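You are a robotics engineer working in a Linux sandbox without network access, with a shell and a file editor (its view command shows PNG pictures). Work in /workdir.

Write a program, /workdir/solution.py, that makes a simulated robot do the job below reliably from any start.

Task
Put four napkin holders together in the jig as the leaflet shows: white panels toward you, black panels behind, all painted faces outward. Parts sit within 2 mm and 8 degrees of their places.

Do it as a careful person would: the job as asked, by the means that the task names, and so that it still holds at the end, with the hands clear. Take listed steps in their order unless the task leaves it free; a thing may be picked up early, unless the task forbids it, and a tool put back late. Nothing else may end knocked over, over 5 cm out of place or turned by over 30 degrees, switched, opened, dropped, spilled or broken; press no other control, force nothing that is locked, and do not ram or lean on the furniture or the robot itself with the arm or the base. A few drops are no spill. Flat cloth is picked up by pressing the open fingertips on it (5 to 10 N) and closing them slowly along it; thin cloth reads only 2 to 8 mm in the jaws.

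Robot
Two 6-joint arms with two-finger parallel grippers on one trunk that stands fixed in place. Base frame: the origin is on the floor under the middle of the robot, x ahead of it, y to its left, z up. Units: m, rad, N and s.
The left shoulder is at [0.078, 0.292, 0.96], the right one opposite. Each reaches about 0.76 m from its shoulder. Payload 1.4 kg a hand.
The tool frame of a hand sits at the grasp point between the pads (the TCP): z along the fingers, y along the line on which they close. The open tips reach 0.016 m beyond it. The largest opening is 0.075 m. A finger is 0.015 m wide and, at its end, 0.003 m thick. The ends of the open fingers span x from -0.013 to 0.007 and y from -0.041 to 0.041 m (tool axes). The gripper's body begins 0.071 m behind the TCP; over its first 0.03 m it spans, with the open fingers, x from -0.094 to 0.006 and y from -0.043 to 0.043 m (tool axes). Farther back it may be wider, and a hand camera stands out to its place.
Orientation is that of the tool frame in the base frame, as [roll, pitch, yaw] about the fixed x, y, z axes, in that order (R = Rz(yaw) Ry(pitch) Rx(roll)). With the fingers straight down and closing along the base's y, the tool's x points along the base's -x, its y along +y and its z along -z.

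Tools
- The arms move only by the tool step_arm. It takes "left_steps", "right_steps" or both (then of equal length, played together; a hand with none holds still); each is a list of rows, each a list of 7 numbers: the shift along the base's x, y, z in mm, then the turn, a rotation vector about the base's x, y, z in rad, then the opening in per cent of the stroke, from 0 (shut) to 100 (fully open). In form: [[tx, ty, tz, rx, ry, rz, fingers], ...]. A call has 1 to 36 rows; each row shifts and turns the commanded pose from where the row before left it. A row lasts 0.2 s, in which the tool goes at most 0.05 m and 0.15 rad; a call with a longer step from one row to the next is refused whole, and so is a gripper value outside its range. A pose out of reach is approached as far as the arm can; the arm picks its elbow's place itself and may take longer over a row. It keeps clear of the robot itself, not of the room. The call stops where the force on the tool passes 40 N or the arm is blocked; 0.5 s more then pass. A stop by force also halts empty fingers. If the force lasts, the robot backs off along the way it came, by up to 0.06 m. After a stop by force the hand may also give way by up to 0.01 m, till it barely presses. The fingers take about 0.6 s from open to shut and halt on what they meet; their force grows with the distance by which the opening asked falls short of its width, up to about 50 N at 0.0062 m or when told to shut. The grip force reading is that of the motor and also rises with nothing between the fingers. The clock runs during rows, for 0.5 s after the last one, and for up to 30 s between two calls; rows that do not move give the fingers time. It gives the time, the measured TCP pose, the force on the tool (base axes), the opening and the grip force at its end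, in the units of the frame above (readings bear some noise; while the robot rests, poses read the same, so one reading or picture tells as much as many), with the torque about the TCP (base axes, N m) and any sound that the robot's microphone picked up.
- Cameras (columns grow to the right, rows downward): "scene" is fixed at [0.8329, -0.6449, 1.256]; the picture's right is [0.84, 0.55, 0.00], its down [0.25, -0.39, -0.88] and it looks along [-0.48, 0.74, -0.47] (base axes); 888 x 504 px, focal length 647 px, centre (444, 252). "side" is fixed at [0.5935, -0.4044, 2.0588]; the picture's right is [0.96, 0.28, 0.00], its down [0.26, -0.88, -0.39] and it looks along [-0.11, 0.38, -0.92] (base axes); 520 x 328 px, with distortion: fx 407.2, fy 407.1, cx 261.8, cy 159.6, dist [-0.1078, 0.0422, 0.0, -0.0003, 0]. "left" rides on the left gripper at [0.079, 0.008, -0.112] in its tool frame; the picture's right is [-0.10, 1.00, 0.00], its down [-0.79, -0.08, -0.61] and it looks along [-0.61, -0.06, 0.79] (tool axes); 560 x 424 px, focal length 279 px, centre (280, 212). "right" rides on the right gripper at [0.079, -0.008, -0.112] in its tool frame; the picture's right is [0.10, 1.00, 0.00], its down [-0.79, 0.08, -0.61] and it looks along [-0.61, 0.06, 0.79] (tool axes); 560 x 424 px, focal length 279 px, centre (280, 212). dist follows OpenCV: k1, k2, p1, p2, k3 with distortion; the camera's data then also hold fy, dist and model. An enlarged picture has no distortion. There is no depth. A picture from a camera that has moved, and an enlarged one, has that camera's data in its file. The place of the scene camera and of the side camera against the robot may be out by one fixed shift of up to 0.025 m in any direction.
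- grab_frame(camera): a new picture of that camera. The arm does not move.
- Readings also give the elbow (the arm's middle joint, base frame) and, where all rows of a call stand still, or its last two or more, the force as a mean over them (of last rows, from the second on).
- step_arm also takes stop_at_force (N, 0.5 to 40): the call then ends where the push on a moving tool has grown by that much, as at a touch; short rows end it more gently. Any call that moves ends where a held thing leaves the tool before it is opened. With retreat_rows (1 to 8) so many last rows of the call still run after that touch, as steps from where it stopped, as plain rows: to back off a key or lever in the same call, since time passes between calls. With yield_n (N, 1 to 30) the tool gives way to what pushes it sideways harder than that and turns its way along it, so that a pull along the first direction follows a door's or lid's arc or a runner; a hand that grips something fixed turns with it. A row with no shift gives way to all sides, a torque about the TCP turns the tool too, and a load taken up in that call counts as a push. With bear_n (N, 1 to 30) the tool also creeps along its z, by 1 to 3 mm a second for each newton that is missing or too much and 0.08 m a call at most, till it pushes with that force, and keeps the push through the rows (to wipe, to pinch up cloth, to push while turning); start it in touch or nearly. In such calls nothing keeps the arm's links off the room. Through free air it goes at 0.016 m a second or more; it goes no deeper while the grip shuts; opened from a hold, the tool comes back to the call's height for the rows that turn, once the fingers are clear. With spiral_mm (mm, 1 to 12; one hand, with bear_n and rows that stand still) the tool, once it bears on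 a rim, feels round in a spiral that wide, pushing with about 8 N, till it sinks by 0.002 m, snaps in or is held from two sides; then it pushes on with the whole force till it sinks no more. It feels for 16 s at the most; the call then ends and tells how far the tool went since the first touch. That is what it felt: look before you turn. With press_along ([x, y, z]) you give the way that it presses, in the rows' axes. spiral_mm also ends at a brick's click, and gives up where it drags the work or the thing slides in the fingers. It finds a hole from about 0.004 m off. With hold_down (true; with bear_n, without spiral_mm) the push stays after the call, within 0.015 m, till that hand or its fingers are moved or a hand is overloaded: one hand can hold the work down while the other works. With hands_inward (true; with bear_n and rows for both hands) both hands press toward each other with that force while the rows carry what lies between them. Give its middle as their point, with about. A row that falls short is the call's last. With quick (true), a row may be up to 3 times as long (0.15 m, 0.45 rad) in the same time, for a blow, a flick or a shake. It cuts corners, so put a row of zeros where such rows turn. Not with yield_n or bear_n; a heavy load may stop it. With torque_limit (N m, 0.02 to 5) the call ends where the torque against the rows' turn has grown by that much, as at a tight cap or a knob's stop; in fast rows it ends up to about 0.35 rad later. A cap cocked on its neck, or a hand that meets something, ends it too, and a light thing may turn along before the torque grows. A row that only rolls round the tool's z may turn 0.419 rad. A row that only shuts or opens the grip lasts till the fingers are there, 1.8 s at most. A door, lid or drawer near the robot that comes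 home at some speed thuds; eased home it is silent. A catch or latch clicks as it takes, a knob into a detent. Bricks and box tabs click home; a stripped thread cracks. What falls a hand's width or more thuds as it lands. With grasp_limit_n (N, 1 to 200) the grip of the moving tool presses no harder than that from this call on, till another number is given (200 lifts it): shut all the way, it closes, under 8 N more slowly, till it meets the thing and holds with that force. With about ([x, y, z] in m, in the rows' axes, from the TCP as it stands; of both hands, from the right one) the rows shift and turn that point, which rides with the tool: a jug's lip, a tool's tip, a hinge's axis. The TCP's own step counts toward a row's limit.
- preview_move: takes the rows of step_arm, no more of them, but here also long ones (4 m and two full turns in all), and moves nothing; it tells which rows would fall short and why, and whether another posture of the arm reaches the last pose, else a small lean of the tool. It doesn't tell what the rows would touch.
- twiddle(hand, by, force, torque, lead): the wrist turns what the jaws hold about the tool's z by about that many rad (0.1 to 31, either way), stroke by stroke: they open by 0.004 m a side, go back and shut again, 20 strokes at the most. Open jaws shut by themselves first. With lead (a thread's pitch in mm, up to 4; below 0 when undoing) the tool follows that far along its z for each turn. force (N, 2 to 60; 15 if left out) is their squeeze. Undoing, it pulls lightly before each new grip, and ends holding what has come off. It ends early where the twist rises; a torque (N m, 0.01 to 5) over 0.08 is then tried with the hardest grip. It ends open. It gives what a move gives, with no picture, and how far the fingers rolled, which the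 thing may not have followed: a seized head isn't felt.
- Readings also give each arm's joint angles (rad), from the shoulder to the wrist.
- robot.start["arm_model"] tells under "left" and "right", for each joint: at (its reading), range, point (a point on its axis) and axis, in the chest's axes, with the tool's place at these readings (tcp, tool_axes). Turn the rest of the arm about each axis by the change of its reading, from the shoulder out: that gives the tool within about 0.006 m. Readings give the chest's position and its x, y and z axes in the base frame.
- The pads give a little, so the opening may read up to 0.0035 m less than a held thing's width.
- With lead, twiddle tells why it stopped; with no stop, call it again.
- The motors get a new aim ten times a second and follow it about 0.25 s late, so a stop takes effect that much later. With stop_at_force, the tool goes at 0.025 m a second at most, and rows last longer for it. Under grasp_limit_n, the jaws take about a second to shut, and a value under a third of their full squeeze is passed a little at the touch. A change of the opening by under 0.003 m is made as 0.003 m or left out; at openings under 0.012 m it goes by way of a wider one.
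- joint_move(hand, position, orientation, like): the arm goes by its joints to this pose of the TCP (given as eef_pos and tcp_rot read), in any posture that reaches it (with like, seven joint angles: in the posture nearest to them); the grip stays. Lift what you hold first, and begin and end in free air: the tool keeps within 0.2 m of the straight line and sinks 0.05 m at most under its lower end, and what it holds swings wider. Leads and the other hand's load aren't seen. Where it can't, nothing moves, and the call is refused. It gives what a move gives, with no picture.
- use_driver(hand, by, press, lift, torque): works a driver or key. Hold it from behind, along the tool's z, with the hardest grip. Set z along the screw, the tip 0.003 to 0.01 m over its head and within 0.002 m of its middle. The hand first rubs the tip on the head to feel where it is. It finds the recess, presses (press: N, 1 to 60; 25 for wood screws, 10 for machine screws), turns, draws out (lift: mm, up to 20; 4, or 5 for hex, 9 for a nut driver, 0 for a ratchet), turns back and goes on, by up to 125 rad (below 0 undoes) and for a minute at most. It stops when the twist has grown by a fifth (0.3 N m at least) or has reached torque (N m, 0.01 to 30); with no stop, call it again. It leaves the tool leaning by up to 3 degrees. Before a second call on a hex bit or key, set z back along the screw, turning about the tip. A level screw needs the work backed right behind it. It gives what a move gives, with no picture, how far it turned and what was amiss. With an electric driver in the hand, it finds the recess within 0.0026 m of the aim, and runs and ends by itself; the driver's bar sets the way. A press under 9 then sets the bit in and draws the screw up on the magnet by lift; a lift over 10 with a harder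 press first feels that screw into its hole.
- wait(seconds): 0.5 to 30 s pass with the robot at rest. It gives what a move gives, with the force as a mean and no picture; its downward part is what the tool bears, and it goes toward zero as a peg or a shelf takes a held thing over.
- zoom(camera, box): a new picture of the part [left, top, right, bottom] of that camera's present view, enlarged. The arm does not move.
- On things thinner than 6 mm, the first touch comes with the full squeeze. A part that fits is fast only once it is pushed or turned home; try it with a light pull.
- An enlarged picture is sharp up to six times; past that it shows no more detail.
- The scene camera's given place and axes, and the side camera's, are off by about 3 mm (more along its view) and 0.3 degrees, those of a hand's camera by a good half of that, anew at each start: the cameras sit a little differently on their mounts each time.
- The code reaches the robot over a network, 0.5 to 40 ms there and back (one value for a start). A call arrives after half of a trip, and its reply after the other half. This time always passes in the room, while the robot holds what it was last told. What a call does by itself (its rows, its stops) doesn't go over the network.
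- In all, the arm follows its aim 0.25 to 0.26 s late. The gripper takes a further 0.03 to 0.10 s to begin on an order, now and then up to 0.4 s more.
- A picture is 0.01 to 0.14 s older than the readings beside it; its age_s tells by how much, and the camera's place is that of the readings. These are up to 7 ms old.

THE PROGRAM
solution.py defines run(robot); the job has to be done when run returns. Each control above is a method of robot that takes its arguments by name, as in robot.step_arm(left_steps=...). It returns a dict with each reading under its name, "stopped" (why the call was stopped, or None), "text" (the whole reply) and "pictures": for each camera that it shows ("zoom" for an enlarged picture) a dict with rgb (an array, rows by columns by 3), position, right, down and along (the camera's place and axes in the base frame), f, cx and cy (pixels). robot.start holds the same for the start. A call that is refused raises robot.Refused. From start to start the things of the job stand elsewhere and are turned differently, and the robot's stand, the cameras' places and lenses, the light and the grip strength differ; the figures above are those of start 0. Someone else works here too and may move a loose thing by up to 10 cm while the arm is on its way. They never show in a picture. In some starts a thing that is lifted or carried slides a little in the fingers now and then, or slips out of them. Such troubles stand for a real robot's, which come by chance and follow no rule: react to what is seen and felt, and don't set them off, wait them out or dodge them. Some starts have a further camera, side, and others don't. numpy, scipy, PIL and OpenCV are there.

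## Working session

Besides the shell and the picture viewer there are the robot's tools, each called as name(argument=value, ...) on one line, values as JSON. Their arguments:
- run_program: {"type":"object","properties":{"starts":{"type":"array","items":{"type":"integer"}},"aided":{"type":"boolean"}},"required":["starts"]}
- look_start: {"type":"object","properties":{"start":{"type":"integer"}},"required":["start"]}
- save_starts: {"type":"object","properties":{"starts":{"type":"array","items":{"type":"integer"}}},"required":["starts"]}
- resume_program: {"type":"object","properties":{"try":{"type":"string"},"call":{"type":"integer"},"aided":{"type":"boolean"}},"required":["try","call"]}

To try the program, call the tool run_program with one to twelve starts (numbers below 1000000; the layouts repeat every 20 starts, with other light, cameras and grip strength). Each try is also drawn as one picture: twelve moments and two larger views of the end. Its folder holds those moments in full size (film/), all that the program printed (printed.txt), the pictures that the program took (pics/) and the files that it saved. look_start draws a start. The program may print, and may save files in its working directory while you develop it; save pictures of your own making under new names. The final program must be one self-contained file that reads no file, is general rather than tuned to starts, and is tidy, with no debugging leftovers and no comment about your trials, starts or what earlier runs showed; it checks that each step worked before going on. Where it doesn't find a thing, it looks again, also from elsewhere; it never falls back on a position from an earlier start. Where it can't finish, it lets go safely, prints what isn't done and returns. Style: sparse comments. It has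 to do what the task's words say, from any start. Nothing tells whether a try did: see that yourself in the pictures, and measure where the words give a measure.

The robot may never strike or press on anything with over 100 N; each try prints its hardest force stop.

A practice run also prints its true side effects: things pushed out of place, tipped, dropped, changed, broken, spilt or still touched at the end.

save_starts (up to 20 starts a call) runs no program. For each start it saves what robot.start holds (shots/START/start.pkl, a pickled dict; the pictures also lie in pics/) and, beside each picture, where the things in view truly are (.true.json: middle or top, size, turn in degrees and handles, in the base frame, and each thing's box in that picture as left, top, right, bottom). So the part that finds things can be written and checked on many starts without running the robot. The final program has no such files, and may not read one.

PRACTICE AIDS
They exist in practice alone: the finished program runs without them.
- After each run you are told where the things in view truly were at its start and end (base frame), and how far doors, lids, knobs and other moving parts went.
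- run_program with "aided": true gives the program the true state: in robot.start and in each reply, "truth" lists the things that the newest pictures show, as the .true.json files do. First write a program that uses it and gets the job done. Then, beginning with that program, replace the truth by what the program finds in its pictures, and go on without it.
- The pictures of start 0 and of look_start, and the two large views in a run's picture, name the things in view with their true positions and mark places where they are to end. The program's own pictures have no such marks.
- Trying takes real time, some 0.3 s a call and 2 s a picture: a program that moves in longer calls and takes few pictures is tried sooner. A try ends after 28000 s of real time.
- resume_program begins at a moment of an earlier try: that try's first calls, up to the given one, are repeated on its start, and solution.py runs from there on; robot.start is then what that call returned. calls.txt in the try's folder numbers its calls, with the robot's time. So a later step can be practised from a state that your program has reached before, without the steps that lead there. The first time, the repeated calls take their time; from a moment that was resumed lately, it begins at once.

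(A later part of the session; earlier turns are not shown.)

```bash
cd /workdir && cat parts/g_job.py
```

```text
# ---------------------------------------------------------------- the job

LEAN, PLAY = 2.5 * DEG, spread(0.5, (3, 0.5, 0.5))


def squared(part, grasp):
    """A grasp as the closed jaws make it: on the part's middle plane and square to it."""
    axis = np.eye(3)[abs(grasp[:3, 1]).argmax()]
    middle = (part.solids[0].low + part.solids[0].high) / 2
    closing = grasp[:3, 1] * np.sign(grasp[:3, 1] @ axis)
    return nudged(grasp, np.r_[axis * (middle - grasp[:3, 3]), np.cross(closing, axis)])


def sits(part, place):
    limits = np.repeat([MM, DEG], 3) * ((2.5, 2.5, 2, 12, 2, 2) if place.pocket else (1.8, 1.8, 1.4, 1.8, 1.4, 1.6))
    return any(np.all(abs(gap(T, part.T)) < limits) for T in place.variants())


def lean(place):
    return abs(gap(place.T, place.part.T)[3])


class Job:
    def __init__(self, robot):
        self.cell = Cell(robot)
        self.plan = Planner(self.cell)
        rows = [[Place(f"{row} {side}", "base", shift(x, y, 0.0175)) for side, x in (("left", -0.064), ("right", 0.064))]
                for row, y in (("back", 0.046), ("front", -0.046))]
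        slots = [("black", shift(y=0.02) @ HALF_TURN), ("white", shift(y=-0.02))]
        # The leaflet's order: all bases, then row by row from the back, black before white.
        self.steps = [rows[0] + rows[1]] + [[Place(pocket.name, kind, T, pocket) for pocket in row]
                                            for row in rows for kind, T in slots]
        self.places = [place for step in self.steps for place in step]
        self.walls = [place for place in self.places if place.pocket]
        self.fumbles, self.doubt = 0, False

    # -- taking

    def sight(self, arm, part, needed=False):
        """Find a part again from close by. Unless that is needed, it may be hidden."""
        view = arm.shoot(arm.frame(carry(part.T, part.corners), 190))
        priors = [spread((0.5, 0.3, 0.2), (1, 0.2, 0.3))] if part.racked else [spread(2, 3), spread(6, 7)]
        seen = self.cell.refit(part, [view], priors)
        if seen is False or needed and not seen:
            self.cell.lose(part)
        return view

    def arrive(self, arm, part, tool, opening):
        """Go to a tool pose near a part, and tell whether the part lies as expected."""
        planned = part.T
        arm.other.park()
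        arm.grip(opening)
        arm.travel(arm.joints(tool))
        if not arm.locate().placed and part.racked:
            raise Setback("the rack is not to be made out")
        self.cell.ground(part, self.sight(arm, part, needed=part.top[2, 2] > 0.8))
        return amiss(planned, part.T) < 5 * MM

    def clasp(self, arm, part, width):
        before = arm.asked
        arm.grip(0)
        if not max(width - 0.0045, 1.2 * MM) < arm.opening < width + 0.003:
            arm.grip(before)
            raise Setback(f"the {arm.side} hand did not get the {part.kind} part")
        arm.load, arm.width, arm.grasp = part, width, squared(part, inv(part.T) @ arm.tool)
        part.racked = False
        self.cell.sync()

    def pick(self, arm, part, grip):
        lift, bodies = rise(part.kind), self.plan.surroundings(part)
        for opening in np.minimum(grip.opening + np.array([0.009, 0.004, 0]), STROKE):
            if np.isfinite(effort(arm, part.T @ grip.poses, opening, lift, bodies, stretch=True)[0]):
                break
        by_faces = grip.width < 0.01

        def tool(back):
            return approach(part, grip, back)[0]

        def look():
            return arm.locate() if by_faces else self.sight(arm, part)

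        as_planned = self.arrive(arm, part, tool(0.06 if leans(part, grip) else lift), opening)
        if not as_planned and np.isinf(effort(arm, part.T @ grip.poses, opening, lift, bodies, 1, stretch=True)[0]):
            return
        arm.steer(lambda: tool(0.04 if by_faces else 0.016), look, 2 * MM)
        arm.steer(lambda: tool(0), look, 1.5 * MM, 3, pace=5 * MM, stop_at_force=28)
        if amiss(arm.tool, tool(0)) > 5.5 * MM or not by_faces and (arm.tool - tool(0))[2, 3] > 2.8 * MM:
            arm.balk(arm.joints(tool(0)))
        log("   GRIP err", gap(tool(0), arm.tool) * U)
        self.clasp(arm, part, grip.width)
        start = arm.tool
        arm.move(shift(z=0.024 if by_faces else 0.018) @ start, pace=4 * MM)
        arm.move(shift(z=lift) @ start)

    def drag(self, part):
        """Slide a part over the table with the shut fingertips, at its side or on its face."""
        way = self.plan.coaxing(part)
        if way is None:
            raise Setback(f"a {part.kind} part lies out of reach")
        arm, touch, slide, pushes, end = way
        grip = inv(part.T) @ touch
        self.plan.tried.append(carry(touch, [0, 0, 0.016]))
        log("   STROKE", arm.side, "push" if pushes else "draw", six(touch), slide / MM, "to", six(end))

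        def look():
            self.cell.ground(part, self.sight(arm, part))

        as_planned = self.arrive(arm, part, shift(z=0.03) @ touch, 0)
        if not as_planned and np.isinf(effort(arm, part.T @ grip[None], 0, 0.03, self.plan.surroundings(part), 1.5, True)[0]):
            return
        for height in (0.012, 0.001) if pushes else (0.003,):
            arm.steer(lambda: shift(z=height) @ part.T @ grip, look, 1.8 * MM, stop_at_force=28)
        way = [arm.tool]
        if not pushes:
            tip = inv(part.top) @ part.T @ grip @ shift(z=0.016)
            hooks = -tip[2, 2] < math.cos(UPRIGHT) - 0.01
            way.append(shift(z=(part.T @ grip - arm.tool)[2, 3] - (0.011 if hooks else 0.005)) @ arm.tool)
            outward = part.top[:3, 1] * np.sign(tip[1, 3])
            way.append(shift(*outward * hooks * (0.012 if self.plan.yields(part, outward) else 0.0065)) @ way[-1])
        way.append(shift(*slide) @ way[-1])
        arm.follow(way + [shift(z=0.015) @ way[-1]], 4 * MM, stop_at_force=28)
        arm.move(shift(z=0.03) @ arm.tool)
        part.T = end
        self.cell.forget(part)
        self.plan.failures += 0.5

    # -- holding

    def gauge(self, arm, views):
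        """Correct the held part's pose in the hand from pictures."""
        slides = [spread((2, 0.5, 2), (0.6, 2, 0.6), arm.tool), spread((8, 3, 8), (3, 10, 3), arm.tool)]
        pads = arm.tool @ shift(z=0.01)
        swivels = pads @ rot("y", np.array([22, -22, 44, -44, 66, -66, 88, -88]) * DEG) @ inv(pads) @ arm.load.T
        if not self.cell.refit(arm.load, views, slides, swivels):
            raise Setback(f"the {arm.load.kind} part is not to be made out in the hand")
        arm.grasp = inv(arm.load.T) @ arm.tool

    @staticmethod
    def release(arm):
        start, arm.load = arm.tool, None
        arm.grip(arm.width + 0.009)
        arm.move(shift(z=0.045) @ start, pace=8 * MM)

    def lay_down(self, arm, tool):
        part = arm.load
        arm.other.park()
        arm.travel(arm.joints(shift(z=0.045) @ tool))
        arm.locate()
        arm.steer(lambda: tool, arm.locate, 1.5 * MM, 3, pace=6 * MM, stop_at_force=20)
        self.release(arm)
        part.T = shift(z=2 * part.half[2] - part.top[2, 3]) @ part.level()

    def discard(self, arm):
        part = arm.load
        self.lay_down(arm, self.plan.dumping(arm))
        self.cell.forget(part)

    def hand_over(self, giver, places):
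        taker, part = giver.other, giver.load
        q, grip = self.plan.meeting(giver, places)
        taker.park()
        giver.travel(q)
        giver.locate()
        taker.grip(grip.width + 0.023)

        def tool(back):
            return part.T @ grip.poses[0] @ shift(z=-back)

        # The taker sees the part edge on as it closes in, so it has a look at the face beforehand.
        face = part.T @ FACES[part.kind][0]
        towards = (tool(0.05) @ taker.mount - face)[:3, 3]
        towards /= norm(towards)
        normal = face[:3, 2] * np.sign(face[:3, 2] @ (towards + [0, 0, 1]))
        facing = towards + 0.8 * normal + [0, 0, 0.4]
        taker.face([face[:3, 3] + 0.006 * normal], span=(0.17, 0.24), facing=facing)
        self.gauge(giver, [taker.shoot(taker.frame(carry(part.T, part.corners), 190))])
        taker.travel(taker.joints(tool(0.05)))
        taker.steer(lambda: tool(0.035), None, 3 * MM)
        try:
            taker.steer(lambda: tool(0), None, 2 * MM, 3, pace=6 * MM, stop_at_force=20)
            self.clasp(taker, part, grip.width)
        except Setback:
            taker.move(tool(0.05), pace=8 * MM)
            raise
        giver.load = None
        giver.grip(giver.width + 0.021)
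        giver.move(giver.tool @ shift(z=-0.05), pace=8 * MM)

    # -- setting in

    def lay_in(self, arm, home, look):
        """Dip one corner of a base into its pocket, then lay it flat against the end wall and the side wall in turn."""
        corners = CORNERS * [0.05, 0.025, 0] - [0, 0, 0.0055]
        pivots = shift(*corners.T)
        edges = home @ pivots @ rot("x", -7 * DEG * CORNERS[:, 1]) @ inv(pivots)
        dips = edges @ pivots @ rot("y", 3.5 * DEG * CORNERS[:, 0]) @ inv(pivots)
        cost = effort(arm, shift(z=0.006) @ dips @ arm.grasp, 0.05, 0.01, self.plan.surroundings(), slack=1)
        k = np.argmin(cost + random.uniform(0, 0.2, 4))
        dip, edge = dips[k], edges[k]

        def tool(T, along, across, up=1.2):
            return shift(*(home[:3, :3] @ (CORNERS[k] * [along, across, 0]) + [0, 0, up]) * MM) @ T @ arm.grasp

        def heights():
            return (carry(arm.load.T, corners) - carry(home, corners))[:, 2]

        arm.steer(lambda: tool(dip, -3, -3, 7), look, 3 * MM, 2)
        for _ in range(3):
            arm.move(tool(dip, -3, -3), pace=2.5 * MM)
            look()
            if heights()[k] < 2.5 * MM:
                break
        # It hovers meanwhile: pressed down, it would not slide, and pressed sideways, it would not sink.
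        arm.follow([arm.tool, tool(dip, 4, -3), tool(edge, 3.5, -3), tool(edge, 0, -2), tool(edge, 0, 4),
                    tool(home, 0, 3.5), tool(home, 0, 0, 0), tool(home, 0, 0, -3)], 2 * MM)
        look()
        return heights().max() < 2.4 * MM

    @staticmethod
    def slot_in(arm, place, look):
        """Lower a panel's tabs into their slots; where they land beside them, lift, correct and lower again."""
        def tool(up):
            return shift(z=up) @ place.T @ arm.grasp

        def height():
            return carry(inv(place.T) @ arm.load.T, [[-0.03, 0, 0], [0.03, 0, 0]])[:, 2].max()

        arm.steer(lambda: tool(0.008), look, 1.6 * MM, 3)
        way = [arm.tool]
        for _ in range(6):
            step = damped(gap(arm.load.T, place.T)) * [1, 1, 0, 1, 1, 1]
            above = nudged(way[-1], step) if len(way) > 1 else nudged(arm.tool, step)
            depth = 0.011 if len(way) > 1 else (arm.load.T - place.T)[2, 3] + 0.0025
            arm.follow(way + [above, shift(z=-depth) @ above], 1.8 * MM)
            look()
            log("   LAND", gap(place.T, arm.load.T) * U)
            if (arm.load.T - place.T)[2, 3] > 7.5 * MM:
                return False
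            if (arm.load.T - place.T)[2, 3] < 3 * MM:
                for _ in range(2):
                    if height() > 1 * MM:
                        arm.move(shift(z=-0.002) @ tool(0), pace=1 * MM)
                        look()
                return height() < 3.5 * MM
            way = [arm.tool, shift(z=0.011) @ arm.tool]
        return False

    def insert(self, arm, place):
        cell, part, helper = self.cell, arm.load, arm.other
        way = np.argmin(self.plan.placing(arm, part, held(arm), place, slack=1))

        def tool(height):
            return shift(z=height) @ place.variants()[way] @ arm.grasp

        helper.park()
        arm.travel(arm.joints(tool(rise(part.kind))))
        arm.locate()
        around = carry(place.T, grid((-0.06, 0.06), (-0.03, 0.03), (-0.005, 0.02)).T)
        if place.pocket:
            arm.move(tool(0.03))
            helper.face(carry(place.T, grid((-0.04, 0, 0.04), 0, 0.004).T), span=(0.16, 0.24),
                        facing=(0, -0.82, 0.57), bodies=arm.bodies(arm.joints(tool(0))))

        def second_view():
            return [helper.locate(helper.frame(np.vstack([around, carry(part.T, part.corners)])))] if place.pocket else []

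        def look():
            views = [arm.locate(arm.frame(around, 260))] + second_view()
            if not any(view.placed for view in views):
                raise Setback("the jig is not to be made out")
            if place.pocket:
                cell.refit(place.pocket.part, views, [spread((0.3, 0.3, 0.02), (0.02, 0.02, 0.3))])
            self.gauge(arm, views)
            log("   LOOK err", gap(place.variants()[way], part.T) * U)
            return views

        for _ in range(4):
            self.verify(look())
            if not np.isfinite(self.plan.placing(arm, part, held(arm), place, slack=1.5)[way, 0]):
                raise Setback(f"the {part.kind} part lies badly in the hand")
            arm.steer(lambda: tool(0.014), look, 4 * MM)
            if self.slot_in(arm, place, look) if place.pocket else self.lay_in(arm, place.variants()[way], look):
                break
            arm.move(shift(z=0.016) @ arm.tool, pace=5 * MM)
        else:
            raise Setback(f"the {part.kind} part does not go in")
        self.release(arm)
        cell.wait(1.5)
        views = [arm.locate(arm.frame(around, 260))] + second_view()
        if not cell.refit(part, views, [PLAY if place.pocket else spread(1, 1.5), spread(5, 6)]):
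            cell.lose(part)
        log("   FINAL err", gap(place.variants()[way], part.T) * U)
        if not sits(part, place):
            raise Setback(f"the {part.kind} part does not sit")
        if not place.pocket:
            part.T = part.T @ HALF_TURN if way else part.T
            part.T = nudged(place.T, gap(place.T, part.T) * [1, 1, 0, 0, 0, 1])
        place.part, part.seat, self.plan.failures = part, place, 0
        arm.barred, helper.barred, self.plan.tried = [], [], []
        self.verify(views, place)
        self.steady(place)

    # -- keeping the panels up

    def overlook(self):
        """Pictures of the holders from both sides."""
        views = []
        for arm in self.cell.nearest_arms(np.zeros(3))[::-1]:
            arm.other.park()
            with contextlib.suppress(Setback):
                arm.face([[0, 0, 0.1]], span=(0.2, 0.28), facing=(-0.45 if arm.side == "left" else 0.45, -0.45, 0.77))
                views.append(arm.locate(arm.frame(grid((-0.13, 0.13), (-0.09, 0.09), (0, 0.09)).T)))
        if not any(view.placed for view in views):
            raise Setback("the holders are not to be made out")
        return views

    def upset(self, views, *known):
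        """The places whose panels, by these pictures, do not stand as they should."""
        views = [view for view in views if view.placed]
        for place in self.walls[::-1]:
            if place.part and views and place not in known:
                before = place.part.T
                seen = self.cell.refit(place.part, views, [PLAY])
                log("   VERIFY", place.kind, place.name, seen, gap(place.T, place.part.T) * U)
                if seen is False or not sits(place.part, place):
                    place.part.T = before
                    yield place

    def verify(self, views, *known):
        """Check on the standing panels in passing. A glimpse can only raise a doubt."""
        for place in self.upset(views, *known):
            place.alarms += 1
            if place.alarms <= 2:
                self.doubt = True
                raise Setback(f"the {place.name} {place.kind} panel seems to have left its place")

    def inspect(self):
        """Look the holders over, and open the places whose panels have left them."""
        for place in self.upset(self.overlook()):
            self.cell.forget(place.part)
            place.part = None
        self.doubt = False

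    def right(self, place):
        """The slots leave a panel room to lean; taking hold of it from above sets it upright."""
        place.rightings += 1
        arm, tool = self.plan.righting(place)
        raised = shift(z=0.045) @ tool
        if arm.room(arm.joints(np.array([tool, raised])), arm.other.bodies()).min() < TRANSIT:
            arm.other.park()
        arm.grip(0.021)
        arm.travel(arm.joints(raised))
        arm.steer(lambda: raised, arm.locate, 2 * MM)
        arm.steer(lambda: shift(z=0.002) @ tool, arm.locate, 1.5 * MM, 2, pace=6 * MM, stop_at_force=20)
        arm.grip(0)
        arm.width, place.part.T = 0.003, place.T
        arm.move(shift(z=-0.002) @ arm.tool)
        self.release(arm)
        self.cell.wait(1.5)
        self.verify([arm.locate(arm.frame(carry(place.T, grid((-0.06, 0.06), (-0.045, 0.045), (0, 0.04)).T), 260))])

    def steady(self, touched=None):
        """Set upright the panels that lean, the worst first; True if there was none."""
        for count in itertools.count():
            leaning = [place for place in self.walls if place.part and place.rightings < 12
                       and lean(place) > LEAN * (0.6 if place is touched else 1)]
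            if not leaning:
                return count == 0
            touched = max(leaning, key=lean)
            self.right(touched)

    # -- the whole

    def deliver(self, arm):
        """Set the held part in; where this grip is unfit or has failed twice, change it."""
        part, plan = arm.load, self.plan
        places = plan.open_places(part, self.due(part.kind))
        if not places or self.fumbles >= 5:
            return self.discard(arm)
        if arm.width > 0.01:
            with contextlib.suppress(Setback):
                self.gauge(arm, [arm.shoot(arm.frame(carry(part.T, part.corners)))])
        costs = [plan.placing(arm, part, held(arm), place, slack=1).min() for place in places]
        log("HOLD", arm.side, six(arm.grasp), np.array(costs))
        if np.isfinite(costs).any() and self.fumbles != 2:
            return self.insert(arm, places[np.argmin(costs)])
        if part.kind == "base" and arm.grasp[2, 2] < 0:
            return self.lay_down(arm, plan.resting_spot(arm, [pocket for pocket in self.steps[0] if not pocket.part]))
        return self.hand_over(arm, places)

    def choose(self, places):
        """Pick up the most fitting part for one of these places, or make one fit to be picked up."""
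        cell, plan, kind, options = self.cell, self.plan, places[0].kind, []
        for part in cell.loose(kind):
            way = plan.fetch(part, places)
            if not way and part.top[2, 2] < 0.8:
                way = plan.fetch(part, places, slack=1) or plan.fetch(part, places, slack=2.5)
            if not way and part.racked:
                continue
            cost = way[1].cost[0] if way else 5 * REGRIP + random.uniform(0, 1 + 10 * plan.failures)
            cost -= 6 * REGRIP * any(plan.covers(part, place) for place in places) + 3 * REGRIP * (not part.racked)
            # Far black panels go first, while the hand can lean over the jig; near white ones while places are many.
            options.append((cost + {"base": 0, "black": -2000, "white": 100}[kind] * part.T[1, 3], part, way))
        if not options:
            raise Setback(f"the {kind} parts are out of reach")
        _, part, way = min(options, key=lambda option: option[0])
        log("CHOOSE", kind, six(part.T), [round(o[0], 1) for o in options], way and (way[0].side, six(way[1].poses[0]), way[1].cost))
        try:
            if way:
                self.pick(way[0], part, way[1])
            else:
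                self.drag(part)
        except Setback:
            # It may have been nudged or misjudged, so it is looked for afresh.
            if part in cell.loose() and not part.racked:
                cell.forget(part)
            raise

    def withdraw(self):
        """Let go of what has tumbled in the jaws, and lift the hands that are down among things."""
        for arm in self.cell.arms:
            if not arm.load and not arm.asked and arm.opening > 1.5 * MM:
                arm.grip(0.03)
            if arm.room(arm.q[None], self.cell.scene(), cargo=arm.cargo)[0] < TRANSIT:
                arm.move(shift(z=0.045) @ arm.tool, pace=8 * MM)

    def due(self, kind=None):
        """The open places of the first step that is not held up by a stray part of another kind."""
        steps = [[place for place in step if not place.part and kind in (None, place.kind)] for step in self.steps]
        for places in filter(None, steps):
            strays = [part for part in self.cell.loose() if part.kind != places[0].kind]
            if not places[0].pocket or not any(self.plan.covers(part, place) for part in strays for place in places):
                return places
        return next(filter(None, steps), [])

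    def recover(self):
        """Find the missing parts. A panel that turns out to stand in its place stays there."""
        places = [place for place in self.places if not place.part]
        self.cell.search(RACKS + [(place.kind, place.T) for place in places])
        for place in places:
            for part in self.cell.loose(place.kind):
                if place.pocket and sits(part, place):
                    place.part, part.seat = part, place

    def advance(self):
        """Do what comes next; True once all is done and checked."""
        holder = next((arm for arm in self.cell.arms if arm.load), None)
        if self.doubt:
            self.inspect()
        elif self.cell.missing():
            self.recover()
        elif holder:
            self.deliver(holder)
        elif self.due():
            self.choose(self.due())
        else:
            self.inspect()
            return not self.due() and self.steady()
        return False

    def work(self):
        for _ in range(250):
            try:
                if self.plan.failures:
                    self.withdraw()
                if self.advance():
                    return
                self.fumbles = 0
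            except (Setback, self.cell.robot.Refused) as reason:
                log("SETBACK", reason)
                self.plan.failures += 1
                self.fumbles += 1
                if self.plan.failures > 16:
                    raise
        raise Setback("the work makes no headway")

    def leave(self):
        """Lay down whatever is still held, and take the hands clear."""
        for arm in sorted(self.cell.arms, key=lambda arm: arm.load is not None) * 2:
            with contextlib.suppress(Setback, self.cell.robot.Refused):
                self.withdraw()
                if arm.load:
                    self.discard(arm)
                arm.park()


def run(robot):
    job = Job(robot)
    try:
        job.cell.survey()
        job.work()
    except Exception as reason:
        print(f"Stopped: {reason}.")
    if job.cell.rig:
        job.leave()
    undone = [f"{place.name} {place.kind}" for place in job.places if not place.part or lean(place) > LEAN]
    print(f"Not done: {', '.join(undone)}." if undone else "The four napkin holders are put together.")
```

```bash
cd /workdir && cat parts/f_plan.py
```

```text
# ---------------------------------------------------------------- choosing grips

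HALF_TURN = rot("z", math.pi)
REGRIP = 20.0
UPRIGHT = 20 * DEG
STRIDE, GYRATIONS = 4 * MM, (30 * MM, 60 * MM)
FAR = 0.7


class Grips:
    """Tool poses in a part's frame, the width that they hold, and what speaks against each."""

    def __init__(self, poses, width, cost):
        self.poses, self.width, self.cost = poses, width, cost + np.zeros(len(poses))
        self.opening = min(width + 0.011, STROKE)

    def where(self, chosen):
        return Grips(self.poses[chosen], self.width, self.cost[chosen])

    def best(self, extra, count):
        """The cheapest few, once this is added to their cost."""
        total = self.cost + extra
        return Grips(self.poses, self.width, total).where(np.argsort(total)[:min(count, np.isfinite(total).sum())])


def edge_grips(top, width, depth, places):
    """Across a lying part whose upper face has the frame top, with the fingertips this deep."""
    along, tilt, cant, veer, flip = grid(np.array(places) * MM, np.arange(-58.5, 59, 6.5) * DEG,
                                         np.array([0, 9, -9]) * DEG, np.array([0, 8, -8]) * DEG, [0, math.pi])
    height = -depth + 6.3 * MM * abs(np.sin(tilt)) - 0.44 * width * abs(np.sin(cant))
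    poses = shift(along, 0, height) @ rot("z", veer) @ rot("x", cant) @ rot("z", flip) @ rot("y", math.pi + tilt)
    outmost = abs(along) + width / 2 * abs(veer)
    cost = tilt ** 2 + 20 * abs(along) + 8 * abs(cant) + 10 * abs(veer) + 500 * np.maximum(outmost - 0.042, 0)
    fits = (outmost < 0.047) & ((veer == 0) | (abs(tilt) > 0.7) & (abs(along) > 0.03))
    return Grips(top @ poses @ shift(z=-0.016), width, cost).where(fits)


def face_grips():
    """On the faces of a panel, from all round its rim."""
    rim = np.array([(x, z) for x in (-38, -26, -13, 0, 13, 26, 38) for z in (11, 57)]
                   + [(x, z) for x in (-38, 38) for z in (26, 42)]
                   + [(x, z) for x in (-49, -45, 45, 49) for z in (52, 58)]) * MM
    spot, tilt, flip = grid(range(len(rim)), np.arange(-180, 180, 7.5) * DEG, [0, math.pi])
    x, z = rim[spot.astype(int)].T
    poses = shift(x, 0, z) @ rot("y", math.pi + tilt) @ rot("z", flip)
    tips, roots = (abs(carry(poses, [[0, 0, depth]])[:, 0] - [0, 0, 0.0344]) for depth in (0.016, -0.024))
    fits = (tips[:, 0] < 0.044) & (tips[:, 2] < 0.028) & ((roots[:, 0] > 0.05) | (roots[:, 2] > 0.0344))
    return Grips(poses, 0.003, 0.5 * tilt ** 2 + 15 * abs(x) + 5000 * np.maximum(abs(x) - 0.04, 0)).where(fits)


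GRIPS = {"base": [edge_grips(top, 0.05, 0.0047, [0, 4, -4, 15, -15, 28, -28, 36, -36, 42, -42, 46, -46]) for top in FACES["base"]],
         "white": [face_grips()] + [edge_grips(top, 0.069, 0.0027, [0, 6, -6]) for top in FACES["white"]]}
GRIPS["black"] = GRIPS["white"]


class Place:
    """Where a part belongs: a pocket of the jig, or a pair of slots in the base that lies in a pocket."""

    def __init__(self, name, kind, T, pocket=None):
        self.name, self.kind, self.local, self.pocket = name, kind, T, pocket
        self.part, self.rightings, self.alarms = None, 0, 0

    @property
    def T(self):
        if self.pocket is None:
            return self.local
        return (self.pocket.part.T if self.pocket.part else self.pocket.local) @ self.local

    def variants(self):
        return [self.T, self.T @ HALF_TURN] if self.kind == "base" else [self.T]


def rise(kind):
    """How far a part is lifted before it travels."""
    return 0.045 if kind == "base" else 0.095


def leans(part, grips):
    return grips.width < 0.01 and part.top[2, 2] > 0.1


def approach(part, grips, back):
    """Tool poses this far back from grips: the jaws come from above, but slide along the faces of a part that leans."""
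    tools = part.T @ grips.poses
    return tools @ shift(z=-back) if leans(part, grips) else shift(z=back) @ tools


def held(arm):
    return Grips(arm.grasp[None], arm.width, 0)


def effort(arm, tools, opening, lift, bodies, slack=0, stretch=False):
    """Cost of working at each tool pose and rising from it; infinite where the arm cannot. Slack trims the margins."""
    q = arm.joints(shift(z=np.array([0, 0.15, 0.5, 1]) * lift)[:, None] @ tools)
    margin = leeway(q, stretch).min(0) + 0.05 * slack
    able = np.flatnonzero(margin > 0)
    for level in q:
        if len(able):
            able = able[arm.room(level[able], bodies, opening) > -(0.4 + 1.5 * slack) * MM]
    cost = np.full(len(tools), np.inf)
    # The robot's own guard halts a hand that comes close to the trunk.
    hand = carry(arm.root @ forward(q[0, able])[-1], hand_skin(opening)[0])
    cramped = 35 * MM - clearance(hand, 0, [Body(TRUNK, arm.cell.chest)], 35 * MM)
    cost[able] = 15000 * cramped ** 2 + 2 * REGRIP * (cramped > 14 * MM)
    cost[able] += 0.15 / (margin[able] + 0.05) + 8 * stretch * np.maximum(0.6 - q[0, able, 2], 0)
    return cost


def blindness(arm, tools, cost, part, bodies):
    """These costs of tool poses at a lying part, raised where other things hide the part from the hand's camera."""
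    able = np.flatnonzero(np.isfinite(cost))
    marks = carry(part.top, grid((-1, 0, 1), (-1, 1), 0).T * part.half)
    eyes = (shift(z=0.02) @ tools[able] @ arm.mount)[:, None, :3, 3]
    lines = np.linspace(marks, eyes, 24, axis=2)[:, :, 2:-4].reshape(-1, 18, 3)
    hidden = clearance(lines, 3 * MM, bodies, 1 * MM).reshape(-1, len(marks)) < 0
    return cost + np.bincount(able, 30 * hidden.mean(1) ** 2, len(cost))


def apart(holding, grips):
    """The room that each grip leaves to a hand that holds the part, also on its way in."""
    first = Body(finger_solids(min(holding.width + 0.021, STROKE)) + PALM, shift(z=1) @ holding.poses[0])
    points, margins = hand_skin(min(grips.width + 0.023, STROKE))
    tools = shift(z=1) @ grips.poses
    return np.min([clearance(carry(tools @ shift(z=-back), points), margins + 4 * MM, [first])
                   for back in (0, 0.02, 0.045)], axis=0)


def relief(points, bodies):
    """How high the bodies stand at these points, as seen from far above."""
    view = View(dict(rgb=np.zeros((1, 1, 3)), f=100, cx=0.5, cy=0.5, position=(0, 0, 100),
                     right=(1, 0, 0), down=(0, -1, 0), along=(0, 0, -1)))
    return 100 - view.cast(points[..., :2] * [1, -1], bodies)[0]


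def track(part, spot, way, gyration):
    """Level poses of a part's top, stride by stride, as a fingertip goes this way from a spot. Pushed off its middle, it turns."""
    poses = [part.level() @ inv(part.T) @ part.top]
    inward = way @ poses[0][:3, :3]
    for stride in range(50):
        normal = poses[-1][:3, :3] @ inward
        lever = np.cross(spot + stride * STRIDE * way - poses[-1][:3, 3], normal)[2]
        if abs(lever) > abs(inward[[1, 0, 2]]) @ part.half:
            break
        turn = STRIDE * (normal @ way) / (gyration ** 2 + lever ** 2)
        poses.append(nudged(poses[-1], turn * np.r_[gyration ** 2 * normal, 0, 0, lever]))
    return np.array(poses)


def shoves(part):
    """Spots on the upright sides of a part, each with the way into it and tool poses from which the shut fingertips push."""
    count, middle = 30000, part.top @ shift(z=-part.half[2])
    heading, tilt, roll, depth = random.uniform((-math.pi, 0, -math.pi, 0), (math.pi, 1.1, math.pi, 7 * MM), (count, 4)).T
    tools = rot("z", heading) @ rot("y", math.pi - tilt) @ rot("z", roll)
    ends = carry(tools, np.vstack([solid.corners for solid in finger_solids(0)[::3]]))
    for side in np.vstack([np.eye(3), -np.eye(3)]):
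        way = -middle[:3, :3] @ side * [1, 1, 0]
        if norm(way) < 0.7:
            continue
        way /= norm(way)
        front = ends[np.arange(count), (ends @ (way - [0, 0, 1.4])).argmax(1)]
        flanks = ends - front[:, None]
        overhang = (flanks @ way / np.maximum(flanks[..., 2], 3 * MM)).max(1)
        starts = -front - np.outer(5 * MM + overhang * (depth + part.half[2]), way) - np.outer(depth, [0, 0, 1])
        along = np.eye(3)[abs(np.cross(way, [0, 0, 1]) @ middle[:3, :3]).argmax()]
        for aside in (0, 0.35, -0.35, 0.7, -0.7):
            spot = carry(middle, (side + aside * along) * part.half)
            cost = tilt ** 2 + 25 * overhang ** 2 + 3 * abs(aside) + 1000 * (7 * MM - depth)
            yield Grips(shift(*(spot + starts).T) @ tools, 0, cost).where(overhang < 1.2), spot, [way]


class Planner:
    def __init__(self, cell):
        self.cell, self.failures, self.tried = cell, 0, []

    def surroundings(self, *without):
        return self.cell.scene(*without) + [self.cell.trunk()]

    def picking(self, arm, part, grips, slack=0):
        lift, bodies = rise(part.kind), self.surroundings(part)
        cost = effort(arm, part.T @ grips.poses, grips.opening, lift, bodies, slack, stretch=grips.width > 0.01)
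        for back in (0.03, 0.06) if leans(part, grips) else ():
            cost += effort(arm, approach(part, grips, back), grips.opening, 0, bodies, slack)
        return cost if grips.width < 0.01 else blindness(arm, part.T @ grips.poses, cost, part, bodies)

    @functools.cache
    def setter(self, place):
        """The arm that is most at ease over a panel's place. Only this one leaves the other room to watch."""
        poses = GRIPS[place.kind][0].poses
        tools = place.T @ poses[poses[:, 2, 2] < -0.85]
        return max(self.cell.arms, key=lambda arm: leeway(arm.joints(shift(z=rise(place.kind)) @ tools)).max())

    def placing(self, arm, part, grips, place, slack=0):
        """Cost of setting a part in its place with each grip, for each way round."""
        cost = np.full((len(place.variants()), len(grips.poses)), np.inf)
        if place.pocket and not part.seat and arm is not self.setter(place):
            return cost
        steady = ((abs(grips.poses[:, 0, 3]) < 0.031 + 0.005 * slack) & (grips.poses[:, 2, 2] < -0.6 + 0.06 * slack)
                  & (abs(grips.poses[:, 1, 1]) > 0.9))
        bodies = self.surroundings(part)
        for row, T in zip(cost, place.variants()):
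            row[steady] = effort(arm, T @ grips.poses[steady], grips.opening - 0.003, rise(part.kind), bodies, slack)
        return cost

    def setters(self, arm, part, place, count):
        """The best grips with which this arm can set a part in its place."""
        grips = GRIPS[part.kind][0]
        return grips.best(self.placing(arm, part, grips, place).min(0), count)

    def righting(self, place):
        """The arm and the tool pose for taking hold of a panel in its place, near where a hand is now."""
        options = []
        for arm in self.cell.arms:
            grips = GRIPS[place.kind][0]
            cost = grips.cost + self.placing(arm, place.part, grips, place, slack=1)[0]
            for k in np.flatnonzero(np.isfinite(cost)):
                tool = place.T @ grips.poses[k]
                options.append((cost[k] + 30 * amiss(arm.tool, shift(z=0.045) @ tool), arm, tool))
        if not options:
            raise Setback(f"the {place.name} {place.kind} panel leans out of reach")
        return min(options, key=lambda option: option[0])[1:]

    @staticmethod
    def covers(part, place):
        """Whether a loose part is in the way of a place."""
        column = np.vstack([carry(shift(z=z) @ place.T, SKINS[place.kind]) for z in (0, 0.006, 0.012)])
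        return clearance(column[None], 0, [part])[0] < 3 * MM

    def open_places(self, part, places):
        others = [other for other in self.cell.loose() if other is not part]
        return [place for place in places if not any(self.covers(other, place) for other in others)]

    def onward(self, arm, part, grips, places):
        """Cost of getting a part from each grip of this arm into one of the places."""
        if part.kind == "base" and grips.poses[0, 2, 2] < 0:
            cost = np.full(len(grips.poses), REGRIP)
        else:
            own = any(len(self.setters(arm, part, place, 1).poses) for place in places)
            cost = np.full(len(grips.poses), (2 if own else 3) * REGRIP)
            for place in places:
                final = self.setters(arm.other, part, place, 6)
                for k in range(len(final.poses)):
                    spare = apart(final.where([k]), grips)
                    cost = np.minimum(cost, np.where(spare > 3 * MM, REGRIP + final.cost[k] - 100 * spare + 2, np.inf))
        for place in self.open_places(part, places):
            cost = np.minimum(cost, self.placing(arm, part, grips, place).min(0))
        return cost

    def fetch(self, part, places, slack=0):
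        """The cheapest way to pick a part up, as an arm and a grip, or None."""
        options = []
        for arm, grips in itertools.product(self.cell.arms, GRIPS[part.kind]):
            grips = grips.best(self.picking(arm, part, grips, slack), 400)
            if len(grips.poses):
                whim = random.uniform(0, 1.5 * self.failures + 1e-9, len(grips.poses))
                options.append((arm, grips.best(self.onward(arm, part, grips, places) + whim, 1)))
        return min(options, key=lambda option: option[1].cost[0], default=None)

    def resting_spot(self, arm, pockets):
        """A tool pose that lays the held base on free table, whence it can be taken to a pocket."""
        part, bodies = arm.load, self.surroundings()
        x, y, yaw = grid(np.arange(-0.42, 0.43, 0.03), np.arange(-0.16, 0.17, 0.025), np.arange(0, 360, 15) * DEG)
        spots = shift(x, y, 0.0055) @ rot("z", yaw)
        rim = carry(spots, part.skin * [1, 1, 0] + [0, 0, 0.004])
        spots = spots[(rim[..., 1].min(1) > TABLE_EDGE) & (clearance(rim, 0, bodies) > 9 * MM)]
        closing = arm.grasp[:3, 1] * np.sign(arm.grasp[1, 1])
        grasp = rot("x", -math.atan2(closing[2], closing[1])) @ arm.grasp
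        points, margins = hand_skin(0.061)
        # Where the hand would meet the table first, the base goes down with its far end leading.
        grasps = rot("y", np.arange(-12, 13, 2) * DEG) @ grasp
        lowest = np.minimum((carry(grasps, points)[..., 2] - margins).min(1), carry(grasps, arm.cargo)[..., 2].min(1))
        grasp = shift(z=-0.005 - lowest.max()) @ grasps[lowest.argmax()]
        cost = effort(arm, spots @ grasp, 0.061, 0.045, bodies)
        spots, cost = spots[np.isfinite(cost)], cost[np.isfinite(cost)]
        onward = 3 * REGRIP + 100 * norm(spots[:, :2, 3] - (self.cell.rig.floor() @ shift(0.4))[:2, 3], axis=1)
        for taker, pocket in itertools.product(self.cell.arms, pockets):
            grips = self.setters(taker, part, pocket, 4)
            for grip, extra in zip(grips.poses, grips.cost):
                onward = np.minimum(onward, effort(taker, spots @ grip, grips.opening + 0.008, 0.045, bodies) + extra)
        if not len(spots):
            raise Setback("no free spot to lay a base on")
        return spots[np.argmin(cost + onward)] @ grasp

    def meeting(self, giver, places):
        """Where the giver should hold its part out, and the grip with which the other hand takes it."""
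        taker, part, bodies = giver.other, giver.load, self.surroundings()
        grips = GRIPS[part.kind][0]
        spare = apart(held(giver), grips)
        grips = grips.best(np.where(spare > 0, -100 * spare, np.inf), 600)
        grips = grips.best(self.onward(taker, part, grips, places), 600)
        ways = shift(z=np.array([0, -0.05]))
        for count in (30, 60, 60, 150, 600):
            chosen = grips.where(grips.cost < grips.cost[:1] + REGRIP / 2) if count < 600 else grips
            chosen = chosen.best(random.uniform(0, count / 100, len(chosen.cost)), count)
            poses = shift(*carry(self.cell.rig.floor(), random.uniform((0.28, -0.2, 0.88), (0.52, 0.2, 1.05), (20000, 3))).T)
            poses[:, :3, :3] = Rotation.random(len(poses), random).as_matrix()
            poses = poses[poses[:, 1, 3] > TABLE_EDGE + 0.05]
            q = giver.joints(poses @ giver.grasp @ ways[:, None])
            keep = np.flatnonzero(leeway(q).min(0) > 0.15)[:60000 // count]
            poses, own, q = poses[keep], leeway(q[:, keep]).min(0), q[0, keep]
            reach = taker.joints(poses[:, None] @ chosen.poses @ ways[:, None, None])
            other = leeway(reach).min(0)
            cost = (0.3 / own + abs(q - giver.q) @ LEVERS + 6 * poses[:, 2, 3])[:, None] + chosen.cost
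            cost = np.where(other > 0.1, cost + 0.3 / np.maximum(other, 0.1), np.inf)
            for i, k in zip(*np.unravel_index(np.argsort(cost, axis=None)[:min(150, np.isfinite(cost).sum())], cost.shape)):
                if (giver.room(q[i, None], bodies, cargo=giver.cargo)[0] > TRANSIT
                        and taker.room(reach[:, i, k], bodies + giver.bodies(q[i])[1:]).min() > 1.5 * TRANSIT):
                    return q[i], chosen.where([k])
        raise Setback("the hands find no way to meet")

    def dumping(self, arm):
        """A tool pose that brings the held part down onto free table, as flat as may be."""
        x, y, heading, tilt, roll = random.uniform((-0.4, -0.15, -3.2, 0, -3.2), (0.4, 0.15, 3.2, 1, 3.2), (4000, 5)).T
        tools = shift(x, y) @ rot("z", heading) @ rot("y", math.pi - tilt) @ rot("z", roll)
        tools[:, 2, 3] = 2 * MM - carry(tools, arm.cargo)[..., 2].min(1)
        cargo, bodies = carry(tools, arm.cargo), self.surroundings()
        free = (clearance(cargo * [1, 1, 0] + [0, 0, 0.01], 0, bodies) > 9 * MM) & (cargo[..., 1].min(1) > TABLE_EDGE)
        cost = effort(arm, tools[free], arm.width + 0.009, 0.045, bodies) + 100 * cargo[free, :, 2].max(1)
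        if not np.isfinite(cost).any():
            raise Setback("no free spot to lay a part on")
        return tools[free][np.argmin(cost)]

    def yields(self, part, way):
        """Whether a lying part is free to slide a little this way."""
        return clearance(carry(part.top, part.underside * [1, 1, 0.5])[None] + 6 * MM * way, 0, self.cell.scene(part))[0] > 0

    def draws(self, part):
        """Tool poses from which the shut fingertips can draw a lying part along by its face.

        Upright fingertips hold by friction. Slanted ones slide, so they start beside a slot and hook a corner into it.
        """
        count = 100000
        hook = (random.uniform(size=count) < 0.95) & (part.kind == "base")
        heading, roll = random.uniform(-math.pi, math.pi, (2, count))
        tilt = np.where(hook, random.uniform(0.5, 1.1, count), random.uniform(-UPRIGHT, UPRIGHT, count))
        tools = rot("z", heading) @ rot("y", math.pi - tilt) @ rot("z", roll * hook)
        tips = carry(tools, grid((-0.0055, 0.0055), (-0.003, 0.003), (0.016, 0.01)).T)
        weight = np.exp((tips[..., 2].min(1, keepdims=True) - tips[..., 2]) / (0.2 * MM))
        lowest = np.einsum("nk,nkc->nc", weight / weight.sum(1, keepdims=True), tips)
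        flanks = tips - lowest[:, None]
        blunt = (abs(flanks[..., :2]) * [0.25, 0.4] - flanks[..., 2:]).max((1, 2)) > 0.1 * MM
        spots = random.uniform(-1, 1, (count, 3)) * (part.half - 10 * MM) * [1, 1, 0]
        spots[hook] = np.sign(spots[hook]) * [0.028, 0.015, 0]
        tools[:, :3, 3] = spots - lowest
        under = carry(part.top, part.underside)
        gaps = np.minimum(clearance(under[:, None], 0, self.surroundings(part)), under[:, 2] - under[:, 2].min())
        borne = part.underside[gaps < 2.5 * MM, None, :2] + grid((-MM, MM), (-MM, MM)).T
        sides = ConvexHull(borne.reshape(-1, 2)).equations
        overhang = np.maximum((spots[:, :2] @ sides[:, :2].T + sides[:, 2]).max(1) + 3 * MM, 0)
        free = np.where(spots[:, 1] > 0, self.yields(part, part.top[:3, 1]), self.yields(part, -part.top[:3, 1]))
        cost = tilt ** 2 + 20 * norm(spots, axis=1) + 600 * overhang + 40 * (hook & ~free)
        return Grips(shift(z=0.002) @ part.top @ tools, 0, cost).where(~(hook & blunt))

    def slides(self, part, spot, way, gyration):
        """The poses in which a part comes to rest along its track, up to shortly before anything blocks it."""
        levels, thickness, tops = track(part, spot, way, gyration), 2 * part.half[2], []
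        grounds = carry(levels @ inv(levels[0]) @ part.top, part.underside)
        grounds[..., 2] = relief(grounds, self.cell.scene(part))
        for level, ground in zip(levels, grounds):
            blocked = tops and carry(inv(tops[-1]), ground)[:, 2].max() > 2.4 * MM - thickness
            if blocked or level[1, 3] < TABLE_EDGE + 0.025 or abs(level[0, 3]) > TABLE_END:
                break
            planes = ConvexHull(np.vstack([ground, [*level[:2, 3], -1]]) - level[:3, 3]).equations
            planes = planes[planes[:, 2] > 0.1]
            *normal, offset = planes[np.argmax(planes[:, 3] / planes[:, 2])]
            tops.append(nudged(level, np.r_[0, 0, (thickness - offset) / normal[2], np.cross([0, 0, 1], normal)]))
        return [top @ inv(part.top) @ part.T for top in tops[:-2]]

    def prospect(self, part, T):
        """What it would cost to go on with a part that lay at T."""
        start, grips = part.T, GRIPS[part.kind][0]
        part.T = T
        ease = np.sort(np.concatenate([grips.cost + self.picking(arm, part, grips) for arm in self.cell.arms]))
        slots = carry(part.top, grid((-0.028, 0.028), (-0.02, 0.02), 0).T)
        distance = min(norm((slots - (self.cell.rig.floor() @ arm.root)[:3, 3])[:, :2], axis=1).min() for arm in self.cell.arms)
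        stranded = 100 * distance + 200 * (distance > FAR or not part.on_table) + 5000 * max(distance - FAR, 0)
        cost = min(ease[12] + 800 * (1 - part.top[2, 2]), stranded)
        part.T = start
        return cost

    def coaxing(self, part):
        """How to slide a part towards where it can be gripped.

        Gives the arm, the tool's first pose, its shift, whether it pushes at a side, and where the part should end.
        """
        bodies, now, best, most = self.surroundings(part), self.prospect(part, part.T), None, -np.inf
        # A part that is propped up skids aside when pushed uphill, and fingertips on its face hold only for a short way.
        strokes = [(tools, spot, ways, True, np.clip(0.75 + 2.5 * part.top[:3, 2] @ ways[0], 0.1, 0.75))
                   for tools, spot, ways in shoves(part)]
        if part.top[2, 2] > 0.8:
            ways, level = rot("z", np.arange(18) * 20 * DEG)[:, :3, 0], part.top[2, 2] > math.cos(5 * DEG)
            strokes.append((self.draws(part), part.top[:3, 3], ways, False, 0.9 if level else 0.25))
        for (tools, spot, ways, pushes, chance), arm in itertools.product(sorted(strokes, key=lambda s: -s[-1]), self.cell.arms):
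            if chance * now <= most:
                continue
            tips = carry(tools.poses, [[0, 0, 0.016]])[:, 0]
            repeats = sum(norm(tips - tip, axis=1) < 0.01 for tip in self.tried)
            tools = tools.best(np.where(leeway(arm.joints(tools.poses), stretch=True) > 0, 80 * repeats, np.inf), 2000)
            cost = effort(arm, tools.poses, 0, 0.03, bodies + [part] * pushes, stretch=True)
            cost += 400 * np.maximum(0.55 - arm.joints(tools.poses)[:, 2], 0)
            tools = tools.best(blindness(arm, tools.poses, cost, part, bodies), 60)
            for way in ways if len(tools.poses) else ():
                able = tools
                # How much a pushed part turns depends on where it bears, so both extremes count.
                tracks = [self.slides(part, spot, way, gyration) for gyration in GYRATIONS[:1 + pushes]]
                for stride, ends in enumerate(zip(*tracks)):
                    slide = (stride + 2) * STRIDE * way
                    q = arm.joints(shift(*slide) @ able.poses)
                    able = able.where((leeway(q, stretch=True) > 0) & (arm.room(q, bodies, 0) > -0.4 * MM))
                    gain = chance * now - 0.5 * able.cost.min(initial=np.inf) - 20 * norm(slide)
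                    if gain <= most or not pushes and ends[0][2, 3] > part.T[2, 3] + 2 * MM:
                        break
                    if stride in ((7, 12, 18, 25, 35, 47) if part.on_table and not pushes else (4, 7, 10, 14, 19)):
                        for end in ends:
                            gain -= chance * self.prospect(part, end) / len(ends) if gain > most else 0
                        if gain > most:
                            best, most = (arm, able.poses[0], slide, pushes, ends[-1]), gain
        return best
```

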